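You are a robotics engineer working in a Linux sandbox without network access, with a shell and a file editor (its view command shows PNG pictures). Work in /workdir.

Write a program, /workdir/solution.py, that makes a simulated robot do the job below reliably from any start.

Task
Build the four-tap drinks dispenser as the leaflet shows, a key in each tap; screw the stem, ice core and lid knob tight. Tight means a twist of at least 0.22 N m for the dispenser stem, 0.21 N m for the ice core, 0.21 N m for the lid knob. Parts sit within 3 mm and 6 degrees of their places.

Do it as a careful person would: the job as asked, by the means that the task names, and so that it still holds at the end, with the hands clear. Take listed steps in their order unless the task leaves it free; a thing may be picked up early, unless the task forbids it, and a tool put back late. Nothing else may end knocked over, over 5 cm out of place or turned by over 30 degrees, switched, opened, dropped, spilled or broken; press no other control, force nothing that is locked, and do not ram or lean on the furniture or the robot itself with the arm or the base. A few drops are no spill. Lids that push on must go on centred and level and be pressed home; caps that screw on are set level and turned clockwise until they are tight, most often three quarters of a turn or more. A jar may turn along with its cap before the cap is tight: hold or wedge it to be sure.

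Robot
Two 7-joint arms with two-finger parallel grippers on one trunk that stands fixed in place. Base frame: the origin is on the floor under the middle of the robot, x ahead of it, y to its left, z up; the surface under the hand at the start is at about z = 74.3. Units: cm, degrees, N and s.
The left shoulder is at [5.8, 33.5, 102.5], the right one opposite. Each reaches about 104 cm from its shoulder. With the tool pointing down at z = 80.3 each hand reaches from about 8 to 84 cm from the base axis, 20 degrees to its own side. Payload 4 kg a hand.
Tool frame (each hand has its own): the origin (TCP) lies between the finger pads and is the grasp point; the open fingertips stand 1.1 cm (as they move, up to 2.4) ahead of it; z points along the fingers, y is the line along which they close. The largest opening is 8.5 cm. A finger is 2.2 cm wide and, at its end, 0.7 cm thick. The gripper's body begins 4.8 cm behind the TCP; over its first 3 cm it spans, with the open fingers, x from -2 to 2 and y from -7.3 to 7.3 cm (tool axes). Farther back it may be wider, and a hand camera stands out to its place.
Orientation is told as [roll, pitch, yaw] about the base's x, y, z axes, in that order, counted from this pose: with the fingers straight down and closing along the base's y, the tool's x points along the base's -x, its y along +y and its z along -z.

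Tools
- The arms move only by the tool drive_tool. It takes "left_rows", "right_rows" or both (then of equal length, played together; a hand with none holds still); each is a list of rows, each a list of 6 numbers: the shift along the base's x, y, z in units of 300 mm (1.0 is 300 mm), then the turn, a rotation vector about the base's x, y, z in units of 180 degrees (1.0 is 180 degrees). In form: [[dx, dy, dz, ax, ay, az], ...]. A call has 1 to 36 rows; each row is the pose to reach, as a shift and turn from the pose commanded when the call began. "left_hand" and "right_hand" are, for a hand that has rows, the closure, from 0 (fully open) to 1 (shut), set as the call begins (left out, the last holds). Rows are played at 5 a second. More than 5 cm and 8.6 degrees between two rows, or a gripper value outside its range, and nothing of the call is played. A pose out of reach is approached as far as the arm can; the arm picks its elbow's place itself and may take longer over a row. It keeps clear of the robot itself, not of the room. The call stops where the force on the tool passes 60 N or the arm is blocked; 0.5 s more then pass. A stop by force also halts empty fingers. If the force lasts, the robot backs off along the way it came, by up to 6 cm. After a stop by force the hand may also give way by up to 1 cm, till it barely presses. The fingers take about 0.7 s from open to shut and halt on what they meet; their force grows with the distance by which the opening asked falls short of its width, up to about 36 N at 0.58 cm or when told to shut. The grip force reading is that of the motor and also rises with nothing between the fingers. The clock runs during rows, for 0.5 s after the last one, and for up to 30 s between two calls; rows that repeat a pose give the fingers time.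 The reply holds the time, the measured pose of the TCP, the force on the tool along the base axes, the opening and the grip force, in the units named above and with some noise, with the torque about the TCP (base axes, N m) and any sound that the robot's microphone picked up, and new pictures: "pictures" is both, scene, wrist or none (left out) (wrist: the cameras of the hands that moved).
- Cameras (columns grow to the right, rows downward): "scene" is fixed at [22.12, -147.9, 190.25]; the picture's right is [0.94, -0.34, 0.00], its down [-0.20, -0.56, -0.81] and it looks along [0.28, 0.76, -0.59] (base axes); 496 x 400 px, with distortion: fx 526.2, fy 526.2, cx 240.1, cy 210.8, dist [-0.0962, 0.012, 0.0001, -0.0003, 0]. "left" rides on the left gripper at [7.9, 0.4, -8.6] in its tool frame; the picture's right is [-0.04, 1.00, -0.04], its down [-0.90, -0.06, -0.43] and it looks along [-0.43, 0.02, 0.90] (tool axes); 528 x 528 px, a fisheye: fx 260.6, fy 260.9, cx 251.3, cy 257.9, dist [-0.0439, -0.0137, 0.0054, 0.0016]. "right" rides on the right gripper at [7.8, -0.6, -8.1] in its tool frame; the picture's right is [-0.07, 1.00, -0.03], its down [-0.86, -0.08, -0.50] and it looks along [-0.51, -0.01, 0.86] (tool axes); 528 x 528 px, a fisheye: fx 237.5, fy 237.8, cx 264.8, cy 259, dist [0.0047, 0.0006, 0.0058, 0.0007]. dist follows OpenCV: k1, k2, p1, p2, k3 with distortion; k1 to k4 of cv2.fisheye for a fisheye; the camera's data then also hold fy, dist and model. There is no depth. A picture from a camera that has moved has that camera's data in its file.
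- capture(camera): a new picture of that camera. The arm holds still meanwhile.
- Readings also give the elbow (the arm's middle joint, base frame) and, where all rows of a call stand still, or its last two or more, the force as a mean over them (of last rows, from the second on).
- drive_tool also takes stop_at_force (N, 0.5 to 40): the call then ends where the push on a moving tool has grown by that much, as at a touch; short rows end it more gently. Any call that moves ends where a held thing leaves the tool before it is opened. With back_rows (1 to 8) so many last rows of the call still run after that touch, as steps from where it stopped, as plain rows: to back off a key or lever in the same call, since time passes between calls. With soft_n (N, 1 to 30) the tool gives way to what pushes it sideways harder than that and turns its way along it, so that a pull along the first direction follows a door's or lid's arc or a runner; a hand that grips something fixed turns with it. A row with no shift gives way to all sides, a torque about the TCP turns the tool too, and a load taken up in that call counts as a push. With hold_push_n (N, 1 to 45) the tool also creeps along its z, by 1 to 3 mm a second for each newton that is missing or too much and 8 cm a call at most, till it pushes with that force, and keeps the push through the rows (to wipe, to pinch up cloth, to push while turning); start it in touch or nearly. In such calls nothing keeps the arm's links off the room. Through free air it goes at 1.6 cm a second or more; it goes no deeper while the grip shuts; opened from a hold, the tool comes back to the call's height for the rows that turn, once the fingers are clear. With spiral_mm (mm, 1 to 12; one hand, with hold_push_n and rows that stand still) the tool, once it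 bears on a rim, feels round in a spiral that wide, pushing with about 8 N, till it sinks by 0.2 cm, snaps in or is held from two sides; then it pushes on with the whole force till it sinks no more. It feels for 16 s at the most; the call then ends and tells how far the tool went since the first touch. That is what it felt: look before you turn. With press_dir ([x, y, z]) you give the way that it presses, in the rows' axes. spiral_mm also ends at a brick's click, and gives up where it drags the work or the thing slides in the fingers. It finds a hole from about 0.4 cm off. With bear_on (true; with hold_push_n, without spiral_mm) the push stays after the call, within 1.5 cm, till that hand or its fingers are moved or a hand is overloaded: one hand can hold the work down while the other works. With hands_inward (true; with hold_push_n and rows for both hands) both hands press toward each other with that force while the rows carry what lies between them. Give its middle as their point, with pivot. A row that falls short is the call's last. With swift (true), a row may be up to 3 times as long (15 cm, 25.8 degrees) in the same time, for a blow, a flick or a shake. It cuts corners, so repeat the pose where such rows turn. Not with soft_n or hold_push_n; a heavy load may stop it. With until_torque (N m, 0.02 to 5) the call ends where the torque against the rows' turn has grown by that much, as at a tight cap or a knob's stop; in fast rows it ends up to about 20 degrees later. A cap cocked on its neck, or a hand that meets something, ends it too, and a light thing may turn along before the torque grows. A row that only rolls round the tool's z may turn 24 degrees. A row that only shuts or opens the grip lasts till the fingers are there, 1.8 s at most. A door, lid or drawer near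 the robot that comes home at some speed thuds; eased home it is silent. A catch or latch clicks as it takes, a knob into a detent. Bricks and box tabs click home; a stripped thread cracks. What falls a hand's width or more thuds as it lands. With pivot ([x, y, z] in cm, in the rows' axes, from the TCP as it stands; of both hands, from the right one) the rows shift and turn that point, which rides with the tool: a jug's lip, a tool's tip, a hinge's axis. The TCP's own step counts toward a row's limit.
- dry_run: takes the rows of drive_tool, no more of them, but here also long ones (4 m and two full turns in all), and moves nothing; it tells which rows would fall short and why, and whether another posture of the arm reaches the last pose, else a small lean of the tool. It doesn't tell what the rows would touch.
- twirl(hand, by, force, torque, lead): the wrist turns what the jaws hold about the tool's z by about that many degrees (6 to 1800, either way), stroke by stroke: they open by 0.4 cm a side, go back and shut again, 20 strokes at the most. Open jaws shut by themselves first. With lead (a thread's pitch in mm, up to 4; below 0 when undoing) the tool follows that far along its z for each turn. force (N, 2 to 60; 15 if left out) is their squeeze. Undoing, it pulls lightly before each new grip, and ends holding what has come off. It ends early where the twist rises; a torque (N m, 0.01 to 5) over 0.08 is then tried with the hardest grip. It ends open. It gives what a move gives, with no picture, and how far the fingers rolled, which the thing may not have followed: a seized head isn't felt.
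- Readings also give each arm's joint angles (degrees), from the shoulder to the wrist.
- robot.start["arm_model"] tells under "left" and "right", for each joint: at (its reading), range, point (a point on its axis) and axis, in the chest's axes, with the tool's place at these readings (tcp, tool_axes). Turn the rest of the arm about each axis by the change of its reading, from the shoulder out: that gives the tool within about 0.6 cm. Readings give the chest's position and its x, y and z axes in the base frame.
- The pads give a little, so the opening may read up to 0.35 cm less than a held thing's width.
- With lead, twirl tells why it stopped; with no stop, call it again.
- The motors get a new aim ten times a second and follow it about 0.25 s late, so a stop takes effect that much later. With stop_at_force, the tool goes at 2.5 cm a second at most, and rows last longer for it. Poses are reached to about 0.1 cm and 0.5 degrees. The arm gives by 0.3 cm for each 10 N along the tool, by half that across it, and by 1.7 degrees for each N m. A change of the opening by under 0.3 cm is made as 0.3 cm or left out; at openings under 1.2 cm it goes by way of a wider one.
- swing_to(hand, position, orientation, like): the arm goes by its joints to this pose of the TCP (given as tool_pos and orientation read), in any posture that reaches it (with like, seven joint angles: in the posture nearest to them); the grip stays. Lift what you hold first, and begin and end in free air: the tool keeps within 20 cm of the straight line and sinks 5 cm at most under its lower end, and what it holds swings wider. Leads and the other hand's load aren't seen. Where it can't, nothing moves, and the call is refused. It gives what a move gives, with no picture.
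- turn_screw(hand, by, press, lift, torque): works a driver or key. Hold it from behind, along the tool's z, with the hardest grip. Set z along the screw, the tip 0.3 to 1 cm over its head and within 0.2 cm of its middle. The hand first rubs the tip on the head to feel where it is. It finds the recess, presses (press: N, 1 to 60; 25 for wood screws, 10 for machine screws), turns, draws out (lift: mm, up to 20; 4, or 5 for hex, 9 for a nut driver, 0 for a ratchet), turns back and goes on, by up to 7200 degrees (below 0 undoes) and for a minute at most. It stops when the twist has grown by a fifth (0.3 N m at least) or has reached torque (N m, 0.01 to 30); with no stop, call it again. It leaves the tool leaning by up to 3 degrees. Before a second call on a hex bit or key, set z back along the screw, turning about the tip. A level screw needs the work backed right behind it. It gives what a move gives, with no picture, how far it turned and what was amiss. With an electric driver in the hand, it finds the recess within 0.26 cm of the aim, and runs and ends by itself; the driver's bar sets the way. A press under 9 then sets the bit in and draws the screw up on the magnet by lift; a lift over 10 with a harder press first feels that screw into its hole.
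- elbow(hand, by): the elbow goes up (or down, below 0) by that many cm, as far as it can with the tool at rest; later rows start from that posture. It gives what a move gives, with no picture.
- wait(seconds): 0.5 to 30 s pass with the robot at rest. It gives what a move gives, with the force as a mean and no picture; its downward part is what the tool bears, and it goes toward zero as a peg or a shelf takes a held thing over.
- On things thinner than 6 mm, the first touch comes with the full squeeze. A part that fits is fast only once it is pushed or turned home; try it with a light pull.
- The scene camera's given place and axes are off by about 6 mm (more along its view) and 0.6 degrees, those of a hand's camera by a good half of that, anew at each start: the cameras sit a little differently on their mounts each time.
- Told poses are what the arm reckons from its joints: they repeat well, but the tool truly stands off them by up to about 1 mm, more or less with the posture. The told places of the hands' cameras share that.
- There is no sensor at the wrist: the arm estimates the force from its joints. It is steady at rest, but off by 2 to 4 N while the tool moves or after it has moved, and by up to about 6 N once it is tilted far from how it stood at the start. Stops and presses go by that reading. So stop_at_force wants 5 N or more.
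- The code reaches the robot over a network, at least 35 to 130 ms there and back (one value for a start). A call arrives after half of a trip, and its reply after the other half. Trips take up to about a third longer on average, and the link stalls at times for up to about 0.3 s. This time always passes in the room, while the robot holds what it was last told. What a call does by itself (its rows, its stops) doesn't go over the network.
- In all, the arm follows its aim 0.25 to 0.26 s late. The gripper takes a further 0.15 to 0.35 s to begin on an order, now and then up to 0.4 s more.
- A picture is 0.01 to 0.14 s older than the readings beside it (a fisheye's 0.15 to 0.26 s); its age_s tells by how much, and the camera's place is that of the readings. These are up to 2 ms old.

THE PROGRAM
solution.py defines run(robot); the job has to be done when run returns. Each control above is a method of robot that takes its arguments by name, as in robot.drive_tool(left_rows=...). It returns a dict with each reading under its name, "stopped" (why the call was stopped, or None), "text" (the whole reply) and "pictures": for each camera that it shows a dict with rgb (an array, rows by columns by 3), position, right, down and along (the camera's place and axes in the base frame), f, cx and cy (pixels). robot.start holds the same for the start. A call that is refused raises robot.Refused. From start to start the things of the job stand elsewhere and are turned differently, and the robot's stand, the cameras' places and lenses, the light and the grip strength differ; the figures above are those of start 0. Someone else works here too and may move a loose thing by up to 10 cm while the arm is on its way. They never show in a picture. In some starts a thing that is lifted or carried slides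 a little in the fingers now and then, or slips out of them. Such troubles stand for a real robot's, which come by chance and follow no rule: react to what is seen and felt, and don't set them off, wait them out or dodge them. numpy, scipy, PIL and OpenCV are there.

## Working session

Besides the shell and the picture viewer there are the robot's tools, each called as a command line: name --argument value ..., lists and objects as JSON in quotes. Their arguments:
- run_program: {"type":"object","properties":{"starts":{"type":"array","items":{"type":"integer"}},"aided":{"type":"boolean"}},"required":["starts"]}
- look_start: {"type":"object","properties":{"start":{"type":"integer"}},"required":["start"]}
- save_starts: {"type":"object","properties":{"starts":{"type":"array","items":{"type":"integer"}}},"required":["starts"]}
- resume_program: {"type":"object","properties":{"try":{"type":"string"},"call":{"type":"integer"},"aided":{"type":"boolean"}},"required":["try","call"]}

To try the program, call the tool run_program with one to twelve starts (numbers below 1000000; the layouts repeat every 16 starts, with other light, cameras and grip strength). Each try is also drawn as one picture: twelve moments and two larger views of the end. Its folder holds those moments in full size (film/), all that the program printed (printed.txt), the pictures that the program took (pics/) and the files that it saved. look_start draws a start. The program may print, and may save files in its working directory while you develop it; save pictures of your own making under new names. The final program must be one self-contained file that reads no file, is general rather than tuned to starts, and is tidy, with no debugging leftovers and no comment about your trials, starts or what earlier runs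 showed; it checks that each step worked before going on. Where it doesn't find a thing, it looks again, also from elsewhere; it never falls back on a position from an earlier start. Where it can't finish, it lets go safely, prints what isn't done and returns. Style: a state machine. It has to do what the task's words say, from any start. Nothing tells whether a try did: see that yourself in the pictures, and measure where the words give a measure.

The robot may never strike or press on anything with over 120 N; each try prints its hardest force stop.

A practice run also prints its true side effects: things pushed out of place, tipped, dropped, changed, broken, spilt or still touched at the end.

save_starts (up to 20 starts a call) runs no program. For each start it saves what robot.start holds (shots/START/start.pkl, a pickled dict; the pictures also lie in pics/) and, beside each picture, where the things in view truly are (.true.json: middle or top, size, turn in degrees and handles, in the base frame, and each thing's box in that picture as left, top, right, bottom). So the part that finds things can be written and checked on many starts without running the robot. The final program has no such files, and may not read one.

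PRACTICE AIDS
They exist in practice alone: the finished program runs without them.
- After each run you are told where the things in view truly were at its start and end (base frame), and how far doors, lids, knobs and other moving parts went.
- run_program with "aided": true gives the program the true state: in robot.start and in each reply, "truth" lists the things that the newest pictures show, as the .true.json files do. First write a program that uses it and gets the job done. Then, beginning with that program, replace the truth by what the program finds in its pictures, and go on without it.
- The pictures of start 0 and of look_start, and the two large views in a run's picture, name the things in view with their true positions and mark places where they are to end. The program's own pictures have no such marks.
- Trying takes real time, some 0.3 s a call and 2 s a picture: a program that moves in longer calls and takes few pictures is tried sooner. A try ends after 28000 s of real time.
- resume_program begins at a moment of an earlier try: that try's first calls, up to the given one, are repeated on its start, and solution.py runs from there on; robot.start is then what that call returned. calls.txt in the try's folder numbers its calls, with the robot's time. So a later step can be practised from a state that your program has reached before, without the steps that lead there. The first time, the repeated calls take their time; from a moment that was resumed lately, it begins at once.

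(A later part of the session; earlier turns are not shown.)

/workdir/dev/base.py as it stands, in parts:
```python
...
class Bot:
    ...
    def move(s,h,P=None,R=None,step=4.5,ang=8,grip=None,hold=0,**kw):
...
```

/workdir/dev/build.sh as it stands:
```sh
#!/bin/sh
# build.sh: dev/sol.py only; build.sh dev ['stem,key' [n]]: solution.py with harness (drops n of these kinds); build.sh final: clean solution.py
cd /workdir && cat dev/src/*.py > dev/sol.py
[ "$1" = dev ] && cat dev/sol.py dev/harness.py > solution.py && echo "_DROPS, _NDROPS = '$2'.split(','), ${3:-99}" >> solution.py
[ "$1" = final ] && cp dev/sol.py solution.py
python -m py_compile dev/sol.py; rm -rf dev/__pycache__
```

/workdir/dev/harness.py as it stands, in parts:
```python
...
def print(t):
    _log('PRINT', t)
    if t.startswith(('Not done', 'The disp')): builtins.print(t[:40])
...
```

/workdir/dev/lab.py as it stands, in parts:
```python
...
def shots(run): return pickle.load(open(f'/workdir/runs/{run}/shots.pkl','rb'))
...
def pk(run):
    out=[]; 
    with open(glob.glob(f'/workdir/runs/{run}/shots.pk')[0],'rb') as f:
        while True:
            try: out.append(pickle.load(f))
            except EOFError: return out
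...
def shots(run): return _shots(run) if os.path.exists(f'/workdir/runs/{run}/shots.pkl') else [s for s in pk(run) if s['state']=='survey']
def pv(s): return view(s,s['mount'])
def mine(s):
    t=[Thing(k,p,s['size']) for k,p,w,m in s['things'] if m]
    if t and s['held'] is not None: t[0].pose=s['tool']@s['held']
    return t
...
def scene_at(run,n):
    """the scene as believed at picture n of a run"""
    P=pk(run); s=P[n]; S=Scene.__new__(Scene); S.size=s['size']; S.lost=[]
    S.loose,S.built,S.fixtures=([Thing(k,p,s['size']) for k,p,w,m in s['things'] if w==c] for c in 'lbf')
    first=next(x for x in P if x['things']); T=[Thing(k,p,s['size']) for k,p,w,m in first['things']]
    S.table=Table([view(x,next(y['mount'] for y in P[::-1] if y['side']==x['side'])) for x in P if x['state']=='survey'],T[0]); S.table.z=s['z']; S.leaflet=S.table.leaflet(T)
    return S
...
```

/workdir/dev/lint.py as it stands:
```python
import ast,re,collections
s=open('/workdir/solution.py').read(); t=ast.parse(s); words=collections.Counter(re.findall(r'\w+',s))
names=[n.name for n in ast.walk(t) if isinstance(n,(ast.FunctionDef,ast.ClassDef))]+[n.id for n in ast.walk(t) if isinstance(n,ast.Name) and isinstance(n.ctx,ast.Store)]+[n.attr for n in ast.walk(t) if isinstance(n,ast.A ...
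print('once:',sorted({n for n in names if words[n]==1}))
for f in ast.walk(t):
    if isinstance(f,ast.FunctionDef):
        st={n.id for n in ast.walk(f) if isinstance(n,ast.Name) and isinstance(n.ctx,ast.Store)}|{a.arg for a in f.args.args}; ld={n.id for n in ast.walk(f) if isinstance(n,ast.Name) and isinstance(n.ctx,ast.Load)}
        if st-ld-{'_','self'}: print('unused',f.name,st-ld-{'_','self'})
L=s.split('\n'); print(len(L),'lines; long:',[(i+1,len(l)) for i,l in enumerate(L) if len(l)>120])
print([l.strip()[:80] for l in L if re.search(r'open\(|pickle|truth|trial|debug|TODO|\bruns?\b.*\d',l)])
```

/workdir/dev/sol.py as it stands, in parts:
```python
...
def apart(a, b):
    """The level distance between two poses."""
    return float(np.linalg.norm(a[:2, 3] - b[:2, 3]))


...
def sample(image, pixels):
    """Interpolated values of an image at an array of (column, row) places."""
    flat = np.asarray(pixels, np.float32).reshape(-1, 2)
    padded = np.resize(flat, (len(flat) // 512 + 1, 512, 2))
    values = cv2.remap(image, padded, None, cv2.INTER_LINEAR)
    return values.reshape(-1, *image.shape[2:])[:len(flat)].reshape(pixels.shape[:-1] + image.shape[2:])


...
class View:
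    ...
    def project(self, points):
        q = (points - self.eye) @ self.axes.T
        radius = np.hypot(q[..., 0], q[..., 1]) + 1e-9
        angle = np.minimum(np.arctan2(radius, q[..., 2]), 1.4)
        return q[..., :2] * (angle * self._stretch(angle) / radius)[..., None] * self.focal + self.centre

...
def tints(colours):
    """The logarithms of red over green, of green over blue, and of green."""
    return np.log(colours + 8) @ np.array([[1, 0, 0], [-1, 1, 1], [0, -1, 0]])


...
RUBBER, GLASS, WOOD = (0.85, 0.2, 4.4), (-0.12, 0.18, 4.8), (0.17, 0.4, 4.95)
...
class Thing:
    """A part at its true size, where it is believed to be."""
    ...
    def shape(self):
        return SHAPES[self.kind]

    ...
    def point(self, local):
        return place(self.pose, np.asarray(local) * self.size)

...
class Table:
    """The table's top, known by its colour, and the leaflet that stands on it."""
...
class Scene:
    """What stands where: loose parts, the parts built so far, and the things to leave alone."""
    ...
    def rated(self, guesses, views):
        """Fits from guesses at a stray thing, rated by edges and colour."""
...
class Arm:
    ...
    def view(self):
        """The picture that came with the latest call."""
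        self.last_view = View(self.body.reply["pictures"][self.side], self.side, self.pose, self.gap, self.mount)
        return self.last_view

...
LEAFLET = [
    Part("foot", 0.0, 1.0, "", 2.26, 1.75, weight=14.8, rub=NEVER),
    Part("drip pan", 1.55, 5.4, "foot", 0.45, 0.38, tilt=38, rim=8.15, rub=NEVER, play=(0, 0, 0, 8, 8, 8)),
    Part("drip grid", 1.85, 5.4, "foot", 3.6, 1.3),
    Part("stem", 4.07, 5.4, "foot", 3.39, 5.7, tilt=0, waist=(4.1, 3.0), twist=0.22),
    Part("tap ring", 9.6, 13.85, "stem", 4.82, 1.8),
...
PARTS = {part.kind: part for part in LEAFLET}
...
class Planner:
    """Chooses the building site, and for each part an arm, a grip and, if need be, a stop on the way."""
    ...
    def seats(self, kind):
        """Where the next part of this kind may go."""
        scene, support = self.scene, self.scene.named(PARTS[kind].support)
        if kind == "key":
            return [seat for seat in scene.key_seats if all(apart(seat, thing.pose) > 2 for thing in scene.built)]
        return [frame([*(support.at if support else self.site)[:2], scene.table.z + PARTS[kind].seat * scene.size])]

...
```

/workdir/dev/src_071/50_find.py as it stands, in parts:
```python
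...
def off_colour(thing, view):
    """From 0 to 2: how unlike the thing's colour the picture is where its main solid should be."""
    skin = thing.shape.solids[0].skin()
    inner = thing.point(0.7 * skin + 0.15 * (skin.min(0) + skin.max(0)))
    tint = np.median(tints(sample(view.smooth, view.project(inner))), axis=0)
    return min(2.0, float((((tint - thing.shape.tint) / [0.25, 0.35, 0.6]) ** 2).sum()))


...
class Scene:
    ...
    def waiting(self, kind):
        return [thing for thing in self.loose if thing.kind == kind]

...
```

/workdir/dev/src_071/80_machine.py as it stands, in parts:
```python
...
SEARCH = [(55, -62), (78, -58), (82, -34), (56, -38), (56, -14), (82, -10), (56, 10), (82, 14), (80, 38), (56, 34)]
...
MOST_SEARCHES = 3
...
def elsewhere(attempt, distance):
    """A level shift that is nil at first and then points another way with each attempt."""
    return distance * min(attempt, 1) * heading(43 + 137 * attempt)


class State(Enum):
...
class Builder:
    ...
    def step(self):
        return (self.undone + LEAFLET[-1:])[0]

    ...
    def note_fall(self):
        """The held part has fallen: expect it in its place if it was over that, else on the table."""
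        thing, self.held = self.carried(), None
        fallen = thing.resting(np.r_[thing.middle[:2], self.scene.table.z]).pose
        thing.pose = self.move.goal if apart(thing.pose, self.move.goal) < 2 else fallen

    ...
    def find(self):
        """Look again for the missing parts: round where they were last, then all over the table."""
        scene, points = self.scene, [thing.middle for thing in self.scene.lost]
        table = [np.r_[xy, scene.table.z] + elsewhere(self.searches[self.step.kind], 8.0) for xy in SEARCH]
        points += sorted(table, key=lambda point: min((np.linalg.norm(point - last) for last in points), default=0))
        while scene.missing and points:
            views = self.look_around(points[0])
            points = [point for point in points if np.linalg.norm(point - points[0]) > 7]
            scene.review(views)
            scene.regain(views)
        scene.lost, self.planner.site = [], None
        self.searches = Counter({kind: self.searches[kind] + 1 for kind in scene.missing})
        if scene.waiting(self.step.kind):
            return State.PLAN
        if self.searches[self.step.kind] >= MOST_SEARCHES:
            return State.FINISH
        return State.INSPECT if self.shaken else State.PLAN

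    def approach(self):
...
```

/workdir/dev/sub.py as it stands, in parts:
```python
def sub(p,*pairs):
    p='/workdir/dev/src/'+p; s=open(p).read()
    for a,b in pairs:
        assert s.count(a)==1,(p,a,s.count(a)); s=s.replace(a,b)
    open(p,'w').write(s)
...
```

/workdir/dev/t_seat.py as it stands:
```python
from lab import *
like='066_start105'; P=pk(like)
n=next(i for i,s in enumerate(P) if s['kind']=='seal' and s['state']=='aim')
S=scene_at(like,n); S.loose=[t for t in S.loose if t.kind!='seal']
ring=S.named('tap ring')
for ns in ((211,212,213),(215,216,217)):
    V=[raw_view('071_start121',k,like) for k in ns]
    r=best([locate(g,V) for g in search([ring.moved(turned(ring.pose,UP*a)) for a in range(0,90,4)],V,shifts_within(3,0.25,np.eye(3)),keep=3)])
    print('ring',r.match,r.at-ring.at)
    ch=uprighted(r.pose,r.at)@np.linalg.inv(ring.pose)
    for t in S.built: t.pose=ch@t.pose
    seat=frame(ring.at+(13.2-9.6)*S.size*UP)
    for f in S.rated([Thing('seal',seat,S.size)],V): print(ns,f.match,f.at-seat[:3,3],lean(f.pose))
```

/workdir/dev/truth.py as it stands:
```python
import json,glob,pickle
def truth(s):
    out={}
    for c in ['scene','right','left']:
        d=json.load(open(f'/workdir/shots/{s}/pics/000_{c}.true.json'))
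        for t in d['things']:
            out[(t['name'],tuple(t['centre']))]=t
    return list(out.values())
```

```bash
cd /workdir/dev; cat > t_seat2.py <<'E'
from lab import *
import subprocess
runs=[f.split('/')[-2] for f in subprocess.run("grep -l FIND /workdir/runs/*/log.txt",shell=True,capture_output=True,text=True).stdout.split()]
res={}
for run in runs[::-1]:
    try: P=pk(run)
    except Exception as e: continue
    i=0; cnt=0
    while i<len(P)-2:
        if all(s['state']=='find' for s in P[i:i+3]) and P[i]['things']:
            s=P[i]; S=Scene.__new__(Scene); S.size=s['size']; S.lost=[]
            S.loose,S.built,S.fixtures=([Thing(k,p,s['size']) for k,p,w,m in s['things'] if w==c] for c in 'lbf')
            S.table=Table.__new__(Table); S.table.z=s['z']
            und=list((Counter(LEAFLET)-Counter(PARTS[t.kind] for t in S.built)).elements())
            if S.built and und and und[0].kind!='key' and cnt<8:
                V=[pv(x) for x in P[i:i+3]]; k=und[0].kind
                seat=Planner(S,None).seats(k)[0]
                for f in S.rated([Thing(k,seat,S.size)],V):
                    cnt+=1; res.setdefault(('empty',k),[]).append((round(f.match,2),round(float(np.linalg.norm(f.at-seat[:3,3])),1)))
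                    if f.certain: print(run,i,k,f.match,f.at-seat[:3,3],flush=True)
            if len(S.built)>1 and S.built[-1].kind!='key' and cnt<8:
                V=[pv(x) for x in P[i:i+3]]; t=S.built.pop()
                for f in S.rated([t],V): res.setdefault(('full',t.kind),[]).append((round(f.match,2),round(float(np.linalg.norm(f.at-t.at)),1)))
            i+=3
        else: i+=1
for k in sorted(res,key=lambda k:k[::-1]): print(k,' '.join(f'{a}/{b}' for a,b in sorted(res[k],reverse=True)[:30]))
E
timeout 570 python t_seat2.py
```

```text
055_start88 78 globe 0.41781751924355304 [0.15 0.01 0.2 ]
055_start83 83 ice core 0.5523845076723763 [-0.1  -0.05  0.01]
043_start55 122 lid 0.6637846017705944 [ 0.38 -0.38  0.12]
027_start24 95 knob 0.7535643253910659 [-0.15 -0.07  0.32]
027_start19 98 knob 0.7690668420903513 [0.2  0.45 0.45]
027_start19 104 knob 0.7659506455561816 [0.19 0.4  0.45]
027_start19 110 knob 0.7830714447593898 [0.2  0.19 0.45]
027_start19 116 knob 0.7775683317178068 [0.18 0.17 0.45]
027_start19 122 knob 0.7738316852408559 [0.16 0.13 0.43]
027_start19 128 knob 0.7817328246839452 [ 0.5  -0.36  0.39]
026_start8 106 seal 0.4338981853781922 [-0.09 -0.16 -0.33]
('empty', 'drip grid') 0.34/0.9 0.33/0.9 0.27/0.7 0.23/0.7 0.22/0.5 0.19/0.9
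('full', 'drip grid') 0.67/0.1 0.64/0.9 0.64/0.9 0.64/0.2 0.63/1.0 0.63/0.5 0.63/0.2 0.63/0.1 0.62/0.9 0.62/0.4 0.61/0.8 0.61/0.6 0.61/0.5 0.61/0.2 0.6/1.1 0.59/1.1 0.59/1.1 0.59/0.2 0.59/0.1 0.58/1.1 0.58/1.0 0.58/0.7 0.57/1.0 0.57/0.1 0.54/1.0
('empty', 'drip pan') 0.2/0.7 0.18/1.1 0.15/1.0 0.15/0.9 0.13/1.1 0.07/1.1 0.06/1.2 0.02/0.9
('full', 'drip pan') 0.73/0.2 0.73/0.1 0.72/0.1 0.72/0.0 0.62/0.4 0.59/0.1
('empty', 'globe') 0.42/0.3
('full', 'globe') 0.35/0.2
('empty', 'ice core') 0.55/0.1
('full', 'ice core') 0.6/0.1 0.54/0.1 0.54/0.0 0.5/0.1 0.5/0.1 0.49/0.1 0.48/0.2 0.47/0.1 0.46/0.2 0.46/0.1 0.38/0.1
('empty', 'knob') 0.78/0.7 0.78/0.5 0.78/0.5 0.77/0.7 0.77/0.6 0.77/0.5 0.75/0.4 0.07/1.0 -0.01/0.8
('empty', 'lid') 0.66/0.5
('full', 'lid') 0.7/0.4 0.62/0.8 0.62/0.7 0.62/0.5 0.61/0.7 0.61/0.6 0.6/0.6 0.56/0.6
('empty', 'seal') 0.43/0.4 0.41/0.4 0.39/0.4 0.38/0.3 0.37/0.4 0.37/0.4 0.35/0.3 0.34/0.5 0.34/0.4 0.34/0.4 0.34/0.3 0.33/0.3 0.32/0.3 0.31/0.3 0.3/0.3 0.29/0.2
('full', 'seal') 0.44/0.3
('empty', 'stem') 0.02/1.1 0.02/1.0 0.02/0.9 0.01/1.0 0.0/1.2 0.0/1.1 0.0/1.0 -0.0/0.8 0.0/0.6 -0.01/0.7 -0.02/0.8 -0.04/0.7 -0.05/0.7 -0.06/0.7 -0.07/1.1 -0.08/1.1 -0.08/0.8 -0.08/0.8 -0.09/0.6 -0.1/0.7 -0.12/0.7 -0.13/0.8 -0.13/0.4
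('full', 'stem') 0.61/0.2 0.5/0.2
('empty', 'strainer') -0.03/0.9 -0.07/0.9 -0.08/1.0
('full', 'strainer') 0.6/0.2 0.6/0.1 0.57/0.0 0.49/0.1 0.49/0.1 0.43/0.2 0.43/0.1 0.42/0.2 0.41/0.2 0.41/0.2 0.41/0.1 0.4/0.1 0.37/0.1 0.22/0.6
('empty', 'tap ring') 0.03/1.0
('full', 'tap ring') 0.51/0.1
```

```bash
cd /workdir/dev; grep -n "RED\|GLASS\|BLACK" src/*.py | cut -c1-200; for a in "055_start88 v\[78" "055_start83 v\[83" "043_start55 v\[122"; do set -- $a; grep "FOUND $2" ../runs/$1/log.txt | cut -c1-200; done; grep -n "FOUND\|PRINT" ../runs/026_start8/log.txt | cut -c1-160 | tail -8; grep -n "def tints" -A8 src/*.py
cat >> t_seat.py <<'E'
def oc(thing,view):
    skin = thing.shape.solids[0].skin()
    inner = thing.point(0.7 * skin + 0.15 * (skin.min(0) + skin.max(0)))
    tint = np.median(tints(sample(view.smooth, view.project(inner))), axis=0)
    return float((((tint - thing.shape.tint) / [0.25, 0.35, 0.6]) ** 2).sum())
print([oc(f,v) for v in V])
A=[];B=[]
for run in sorted(glob.glob('/workdir/runs/05*/shots.pk'))[::2]:
    P=pk(run.split('/')[-2])
    for s in P:
        if s['kind']=='seal' and s['state']=='aim' and s['goal'][2,3]>85: A.append(oc(Thing('seal',s['goal'],s['size']),pv(s)))
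        if s['kind']=='seal' and s['state'] in('check','approach'): B.append(oc(mine(s)[0],pv(s)))
print(np.sort(A)); print(np.sort(B))
E
timeout 500 python t_seat.py
```

```text
src/30_shapes.py:132:        return np.any([solid.hides(points, eye) for solid in self.solids], axis=0) & (self.tint != GLASS)
src/30_shapes.py:136:BRASS, STEEL, BLACK = (0.14, 0.65, 4.9), (0.0, 0.15, 4.8), (0.03, 0.1, 4.15)
src/30_shapes.py:137:RUBBER, GLASS, WOOD = (0.85, 0.2, 4.4), (-0.12, 0.18, 4.8), (0.17, 0.4, 4.95)
src/30_shapes.py:150:    "drip grid": Shape(BLACK, Lathe(
src/30_shapes.py:164:    "key": Shape(BLACK, Box(1.2, 0.33, 2.15, 3.55, 0.22), KEY_SHANK, folds=2, leans=(104, 81)),
src/30_shapes.py:165:    "key from above": Shape(BLACK, Blade(1.2, 0.33, 2.15, 3.58, 0.24), KEY_SHANK, folds=2),
src/30_shapes.py:168:    "globe": Shape(GLASS, Lathe(
src/30_shapes.py:180:    "knob": Shape(BLACK, Lathe(
src/40_fit.py:40:        faint = self.shape.tint == GLASS or (self.kind == "key" and lean(self.pose) > 45)
src/50_find.py:135:        brass.append(shown[-1] & (yellow > np.median(np.r_[yellow[shown[-1]], BLACK[1]]) + 0.3))
src/50_find.py:252:                     if thing.shape.tint != GLASS and (marks := read_marks(view, thing))]
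 FOUND v[78, 79, 80] globe m0.43 lean 0 rise 14.1 err[ 0.01 -0.14 -0.05] tilt 0
 FOUND v[83, 84, 85] ice core m0.55 lean 0 rise 13.9 err[-0.08 -0.09 -0.03] tilt 0
 FOUND v[122, 123, 124] lid m0.66 lean 0 rise 21.3 
344: FOUND v[102, 103, 104] seal m0.65 lean 19 rise 0.0 err[-0.16  0.   -0.12] tilt 21
353:PRINT seal, grasp: the fingers did not close on it
360: FOUND v[106, 107, 108] seal m0.70 lean 30 rise 0.0 err[-0.07 -0.03  0.05] tilt 27
472:PRINT strainer, aim: it slipped out of the fingers
479: FOUND v[133, 134, 135] strainer m0.70 lean 0 rise 1.8 err[0.03 0.01 0.01] tilt 0
511:PRINT lid, aim: dropped
518: FOUND v[144, 145, 146] lid m0.53 lean 0 rise 0.0 err[-0.01 -0.06 -0.01] tilt 0
587:PRINT The dispenser is built.
src/20_camera.py:82:def tints(colours):
src/20_camera.py-83-    """The logarithms of red over green, of green over blue, and of green."""
src/20_camera.py-84-    return np.log(colours + 8) @ np.array([[1, 0, 0], [-1, 1, 1], [0, -1, 0]])
src/20_camera.py-85-
src/20_camera.py-86-
src/20_camera.py-87-def level_grid(low, high, step, z):
src/20_camera.py-88-    """Points on a level plane, indexed by x and then y."""
src/20_camera.py-89-    x, y = np.meshgrid(np.arange(low[0], high[0], step), np.arange(low[1], high[1], step), indexing="ij")
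src/20_camera.py-90-    return np.dstack([x, y, np.full_like(x, z)])
ring 0.3436550676697117 [-0.42 -0.27  0.03]
(211, 212, 213) 0.7661346195200565 [ 0.18  0.01 -0.05] 0.0
ring 0.3067578587849182 [-0.06  0.37 -0.01]
(215, 216, 217) 0.7282464873498421 [ 0.18 -0.13  0.01] 1.2074182697257333e-06
[0.0923548359586666, 0.07309427860914096, 0.08342733014111849]
[10.1  10.13 10.31 10.37 10.39 10.53 10.61 10.62 10.63 10.64 10.69 10.72 11.24 11.25 11.36 11.38 11.38 11.59 11.62 11.68 11.69 11.72 11.77 11.82 11.87 11.88 12.   12.02 12.11 12.19 12.53 13.   13.19
 13.31 13.73 13.8  13.8  13.97 13.97 14.07 14.49 14.71 14.8  15.07 15.21 15.25 16.47 16.51 16.58]
[0.12 0.21 0.23 0.26 0.28 0.36 0.42 0.46 0.49 0.49 0.5  0.5  0.51 0.53 0.57 0.62 0.64 0.66 0.69 0.72 0.77 0.77 0.8  0.83 0.83 0.9  0.98 1.18 1.19 1.22 1.22 1.23 1.27 1.28 1.29 1.3  1.42 1.61]
```

```bash
cd /workdir/dev; python - <<'E'
from sub import *
sub('50_find.py',('''    """From 0 to 2: how unlike the thing's colour the picture is where its main solid should be."""''',
'''    """How unlike the thing's colour the picture is where its main solid should be. Shiny things are given leeway."""'''),
('''    return min(2.0, float((((tint - thing.shape.tint) / [0.25, 0.35, 0.6]) ** 2).sum()))''',
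'''    most = 5.0 if thing.shape.tint == RUBBER else 2.0
    return min(most, float((((tint - thing.shape.tint) / [0.25, 0.35, 0.6]) ** 2).sum()))'''))
sub('80_machine.py',('''expect it in its place if it was over that, else on the table."""''','''expect it in its place if it has been over that, else on the table."""'''),
('''self.move.goal if apart(thing.pose, self.move.goal) < 2 else fallen''','''self.move.goal if self.misses or apart(thing.pose, self.move.goal) < 2 else fallen'''),
('''        """Look again for the missing parts: round where they were last, then all over the table."""
        scene, points = self.scene, [thing.middle for thing in self.scene.lost]
        table = [np.r_[xy, scene.table.z] + elsewhere(self.searches[self.step.kind], 8.0) for xy in SEARCH]
''','''        """Look again for the missing parts: round where they were last, all over the table, then in their seats."""
        scene, wanted, points = self.scene, self.step.kind, [thing.middle for thing in self.scene.lost]
        table = [np.r_[xy, scene.table.z] + elsewhere(self.searches[wanted], 8.0) for xy in SEARCH]
'''),
('''        if scene.waiting(self.step.kind):
            return State.PLAN
        if self.searches[self.step.kind] >= MOST_SEARCHES:
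            return State.FINISH
        return State.INSPECT if self.shaken else State.PLAN
''','''        if scene.waiting(wanted):
            return State.PLAN
        if scene.built:
            scene.lost = [Thing(wanted, seat, scene.size) for seat in self.planner.seats(wanted)]
        return State.PLAN if self.searches[wanted] < MOST_SEARCHES else State.FINISH
'''))
E
./build.sh final; python lint.py; python - <<'E'
from lab import *
run='066_start105'; P=pk(run)
n=next(i for i,s in enumerate(P) if s['kind']=='seal' and s['state']=='check' and s['goal'][2,3]>85)
S=scene_at(run,n); S.loose=[t for t in S.loose if t.kind!='seal']; pickle.dump(S,open('s105c.pkl','wb')); print(n,[t.kind for t in S.built])
n=[i for i,s in enumerate(P) if s['kind']=='key' and s['state']=='check'][3]
S=scene_at(run,n); S.loose=[t for t in S.loose if t.kind!='key']; pickle.dump(S,open('s105d.pkl','wb')); print(n,[t.kind for t in S.built])
E
```

```text
once: ['__missing__', 'approach', 'finish', 'inspect', 'plan', 'recover', 'survey']
2373 lines; long: []
[]
78 ['foot', 'drip pan', 'drip grid', 'stem', 'tap ring', 'key', 'key', 'key', 'key']
69 ['foot', 'drip pan', 'drip grid', 'stem', 'tap ring', 'key', 'key', 'key']
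```

```bash
cd /workdir/dev; SCENE=s105c.pkl UNTIL=11 python resume.py 066_105 78 PLAN
```

```text
resume from call 175 check seal
175 495.7 s drive_tool
   c175 t495.7 r 4  [64.48 -28.72 95.25] [0.2 21.6 147.6] F[
```

resume_program --try "066_start105" --call 175 --aided true

```text
start 105: the program ran to its end; ended at 710 s after 52 calls; force stops 0; side effects: none; picture: runs/072_start105/film.png
truly, at the start (base frame, cm): dispenser foot middle [74.4, -22.0, 77.3], turned -91.0 degrees; drip pan middle [82.2, 2.7, 75.2], turned -69.0 degrees; drip grid middle [71.3, -60.8, 75.6], turned -101.0 degrees; tap ring middle [67.9, 13.9, 76.3], turned -52.0 degrees; tap key middle [51.1, -31.7, 76.7], turned 82.0 degrees; tap key middle [50.2, -36.1, 76.7], turned 3.0 degrees; tap key middle [49.2, -40.5, 76.7], turned -153.0 degrees; tap key middle [48.3, -44.8, 76.7], turned 175.0 degrees; rubber seal middle [60.2, -15.6, 75.8], turned 65.0 degrees; glass globe middle [84.9, 23.0, 78.7], turned -84.0 degrees; strainer ring middle [55.7, -57.4, 75.2], turned -145.0 degrees; dispenser lid middle [68.8, -40.9, 76.4], turned -108.0 degrees; dispenser stem middle [65.3, -1.1, 80.4], turned -108.0 degrees; ice core middle [55.1, -48.7, 80.6], turned -94.0 degrees; lid knob middle [50.7, -26.0, 76.0], turned -57.0 degrees; key block middle [49.7, -38.3, 75.3], turned -102.0 degrees
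truly, at the end (base frame, cm): drip pan middle [65.0, -29.0, 76.8], turned -98.0 degrees; drip grid middle [65.0, -29.1, 77.5], turned -75.0 degrees; tap ring middle [65.0, -29.1, 86.3], turned -92.0 degrees; tap key middle [72.0, -29.3, 88.3], turned 89.0 degrees; tap key middle [64.8, -36.2, 88.3], turned -3.0 degrees; tap key middle [57.9, -28.9, 88.3], turned -91.0 degrees; tap key middle [65.2, -22.1, 88.3], turned -179.0 degrees; rubber seal middle [65.0, -29.0, 88.4], turned 64.0 degrees; glass globe middle [65.0, -29.1, 92.9], turned -112.0 degrees; strainer ring middle [55.7, -57.4, 75.2], turned -145.0 degrees; dispenser lid middle [76.7, -46.0, 76.4], turned -113.0 degrees; dispenser stem middle [65.0, -29.1, 84.7], turned 108.0 degrees; ice core middle [55.1, -48.7, 80.6], turned -94.0 degrees; lid knob middle [50.7, -26.0, 76.0], turned -57.0 degrees; key block middle [49.7, -38.3, 75.3], turned -102.0 degrees; seal rest middle [60.2, -15.3, 75.0], turned -102.0 degrees
```

```bash
cd /workdir/dev; grep -E "FOUND|FIND|PRINT|PLAN|KEYS" ../runs/072_start105/log.txt | cut -c1-170; SCENE=s105d.pkl UNTIL=10 python resume.py 066_105 69 PLAN
```

```text
 FIND -> PLAN cpu 54
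 FOUND v[30, 31, 32] seal m0.76 lean 2 rise 13.7 err[-0.02  0.11  0.  ] tilt 0
 FIND -> PLAN cpu 6
PLAN globe left [84.98 23.1  74.39] -> seat [ 64.99 -29.    88.62] tilt 45 cost 1.1
PRINT globe, lower: it caught on the way down
resume from call 149 check key
149 440.2 s drive_tool
   c149 t440.2 r 4  [65.11 -21.91 94.5] [0.1 -0.1 -180.0] F[
```

resume_program --try "066_start105" --call 149 --aided true

```text
start 105: the program ran to its end; ended at 670 s after 48 calls; force stops 0; side effects: none; picture: runs/073_start105/film.png
truly, at the start (base frame, cm): dispenser foot middle [74.4, -22.0, 77.3], turned -91.0 degrees; drip pan middle [82.2, 2.7, 75.2], turned -69.0 degrees; drip grid middle [71.3, -60.8, 75.6], turned -101.0 degrees; tap ring middle [67.9, 13.9, 76.3], turned -52.0 degrees; tap key middle [51.1, -31.7, 76.7], turned 82.0 degrees; tap key middle [50.2, -36.1, 76.7], turned 3.0 degrees; tap key middle [49.2, -40.5, 76.7], turned -153.0 degrees; tap key middle [48.3, -44.8, 76.7], turned 175.0 degrees; rubber seal middle [60.2, -15.6, 75.8], turned 65.0 degrees; glass globe middle [84.9, 23.0, 78.7], turned -84.0 degrees; strainer ring middle [55.7, -57.4, 75.2], turned -145.0 degrees; dispenser lid middle [68.8, -40.9, 76.4], turned -108.0 degrees; dispenser stem middle [65.3, -1.1, 80.4], turned -108.0 degrees; ice core middle [55.1, -48.7, 80.6], turned -94.0 degrees; lid knob middle [50.7, -26.0, 76.0], turned -57.0 degrees; key block middle [49.7, -38.3, 75.3], turned -102.0 degrees
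truly, at the end (base frame, cm): drip pan middle [65.0, -29.0, 76.8], turned -98.0 degrees; drip grid middle [65.0, -29.1, 77.5], turned -75.0 degrees; tap ring middle [65.0, -29.1, 86.3], turned -92.0 degrees; tap key middle [72.0, -29.3, 88.3], turned 89.0 degrees; tap key middle [64.8, -36.2, 88.3], turned -3.0 degrees; tap key middle [57.9, -28.9, 88.3], turned -91.0 degrees; tap key middle [65.2, -22.0, 88.3], turned -179.0 degrees; rubber seal middle [65.0, -29.1, 88.4], turned 66.0 degrees; glass globe middle [84.9, 23.0, 78.7], turned -84.0 degrees; strainer ring middle [55.7, -57.4, 75.2], turned -145.0 degrees; dispenser lid middle [76.7, -46.0, 76.4], turned -113.0 degrees; dispenser stem middle [65.0, -29.1, 84.7], turned 108.0 degrees; ice core middle [55.1, -48.7, 80.6], turned -94.0 degrees; lid knob middle [50.7, -26.0, 76.0], turned -57.0 degrees; seal rest middle [60.2, -15.3, 75.0], turned -102.0 degrees; key block middle [49.7, -38.3, 75.3], turned -102.0 degrees
```

```bash
cd /workdir/dev; grep -E "FOUND|FIND|PRINT|PLAN|KEYS" ../runs/073_start105/log.txt | cut -c1-170; ./build.sh final; python lint.py; cp ../solution.py final_074.py; cp -r src src_074; grep -c "pickle\|_ST\b" ../solution.py
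```

```text
 FIND -> PLAN cpu 71
 KEYS v[30, 31, 32, 33] ring 0.2 -2:1.6/1 88:1.1/3 178:0.6/1 -92:-1.1/-1
PLAN seal right [ 60.28 -15.58  75.54] -> seat [ 64.99 -29.15  88.1 ] tilt 20 cost 0.8
once: ['__missing__', 'approach', 'finish', 'inspect', 'plan', 'recover', 'survey']
2373 lines; long: []
[]
0
```

run_program --starts '[121]'

```text
start 121: the program ran to its end; ended at 865 s after 292 calls; force stops 0; side effects: none; picture: runs/074_start121/film.png
truly, at the start (base frame, cm): dispenser foot middle [74.4, -22.0, 77.3], turned -91.0 degrees; drip pan middle [82.2, 2.7, 75.2], turned -69.0 degrees; drip grid middle [71.3, -60.8, 75.6], turned -101.0 degrees; tap ring middle [67.9, 13.9, 76.3], turned -52.0 degrees; tap key middle [51.1, -31.7, 76.7], turned 82.0 degrees; tap key middle [50.2, -36.1, 76.7], turned 3.0 degrees; tap key middle [49.2, -40.5, 76.7], turned -153.0 degrees; tap key middle [48.3, -44.8, 76.7], turned 175.0 degrees; rubber seal middle [60.2, -15.6, 75.8], turned 65.0 degrees; glass globe middle [84.9, 23.0, 78.7], turned -84.0 degrees; strainer ring middle [55.7, -57.4, 75.2], turned -145.0 degrees; dispenser lid middle [68.8, -40.9, 76.4], turned -108.0 degrees; dispenser stem middle [65.3, -1.1, 80.4], turned -108.0 degrees; ice core middle [55.1, -48.7, 80.6], turned -94.0 degrees; lid knob middle [50.7, -26.0, 76.0], turned -57.0 degrees; key block middle [49.7, -38.3, 75.3], turned -102.0 degrees
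truly, at the end (base frame, cm): drip pan middle [64.9, -29.0, 76.8], turned -84.0 degrees; drip grid middle [65.0, -28.9, 77.5], turned -67.0 degrees; tap ring middle [65.0, -29.0, 86.3], turned -98.0 degrees; tap key middle [72.0, -30.0, 88.3], turned 82.0 degrees; tap key middle [63.9, -36.1, 88.3], turned -9.0 degrees; tap key middle [58.0, -28.0, 88.3], turned -99.0 degrees; tap key middle [66.0, -22.0, 88.3], turned 172.0 degrees; rubber seal middle [64.9, -28.9, 88.4], turned 56.0 degrees; glass globe middle [65.0, -28.9, 92.9], turned -134.0 degrees; strainer ring middle [65.0, -29.0, 90.0], turned -123.0 degrees; dispenser lid middle [65.0, -28.9, 98.4], turned -100.0 degrees; dispenser stem middle [65.0, -28.9, 84.7], turned 100.0 degrees; ice core middle [65.0, -28.9, 95.3], turned 114.0 degrees; lid knob middle [65.0, -28.9, 101.9], turned 39.0 degrees; key block middle [49.7, -38.3, 75.3], turned -102.0 degrees
seal, lower: it caught on the way down
The dispenser is built.
```

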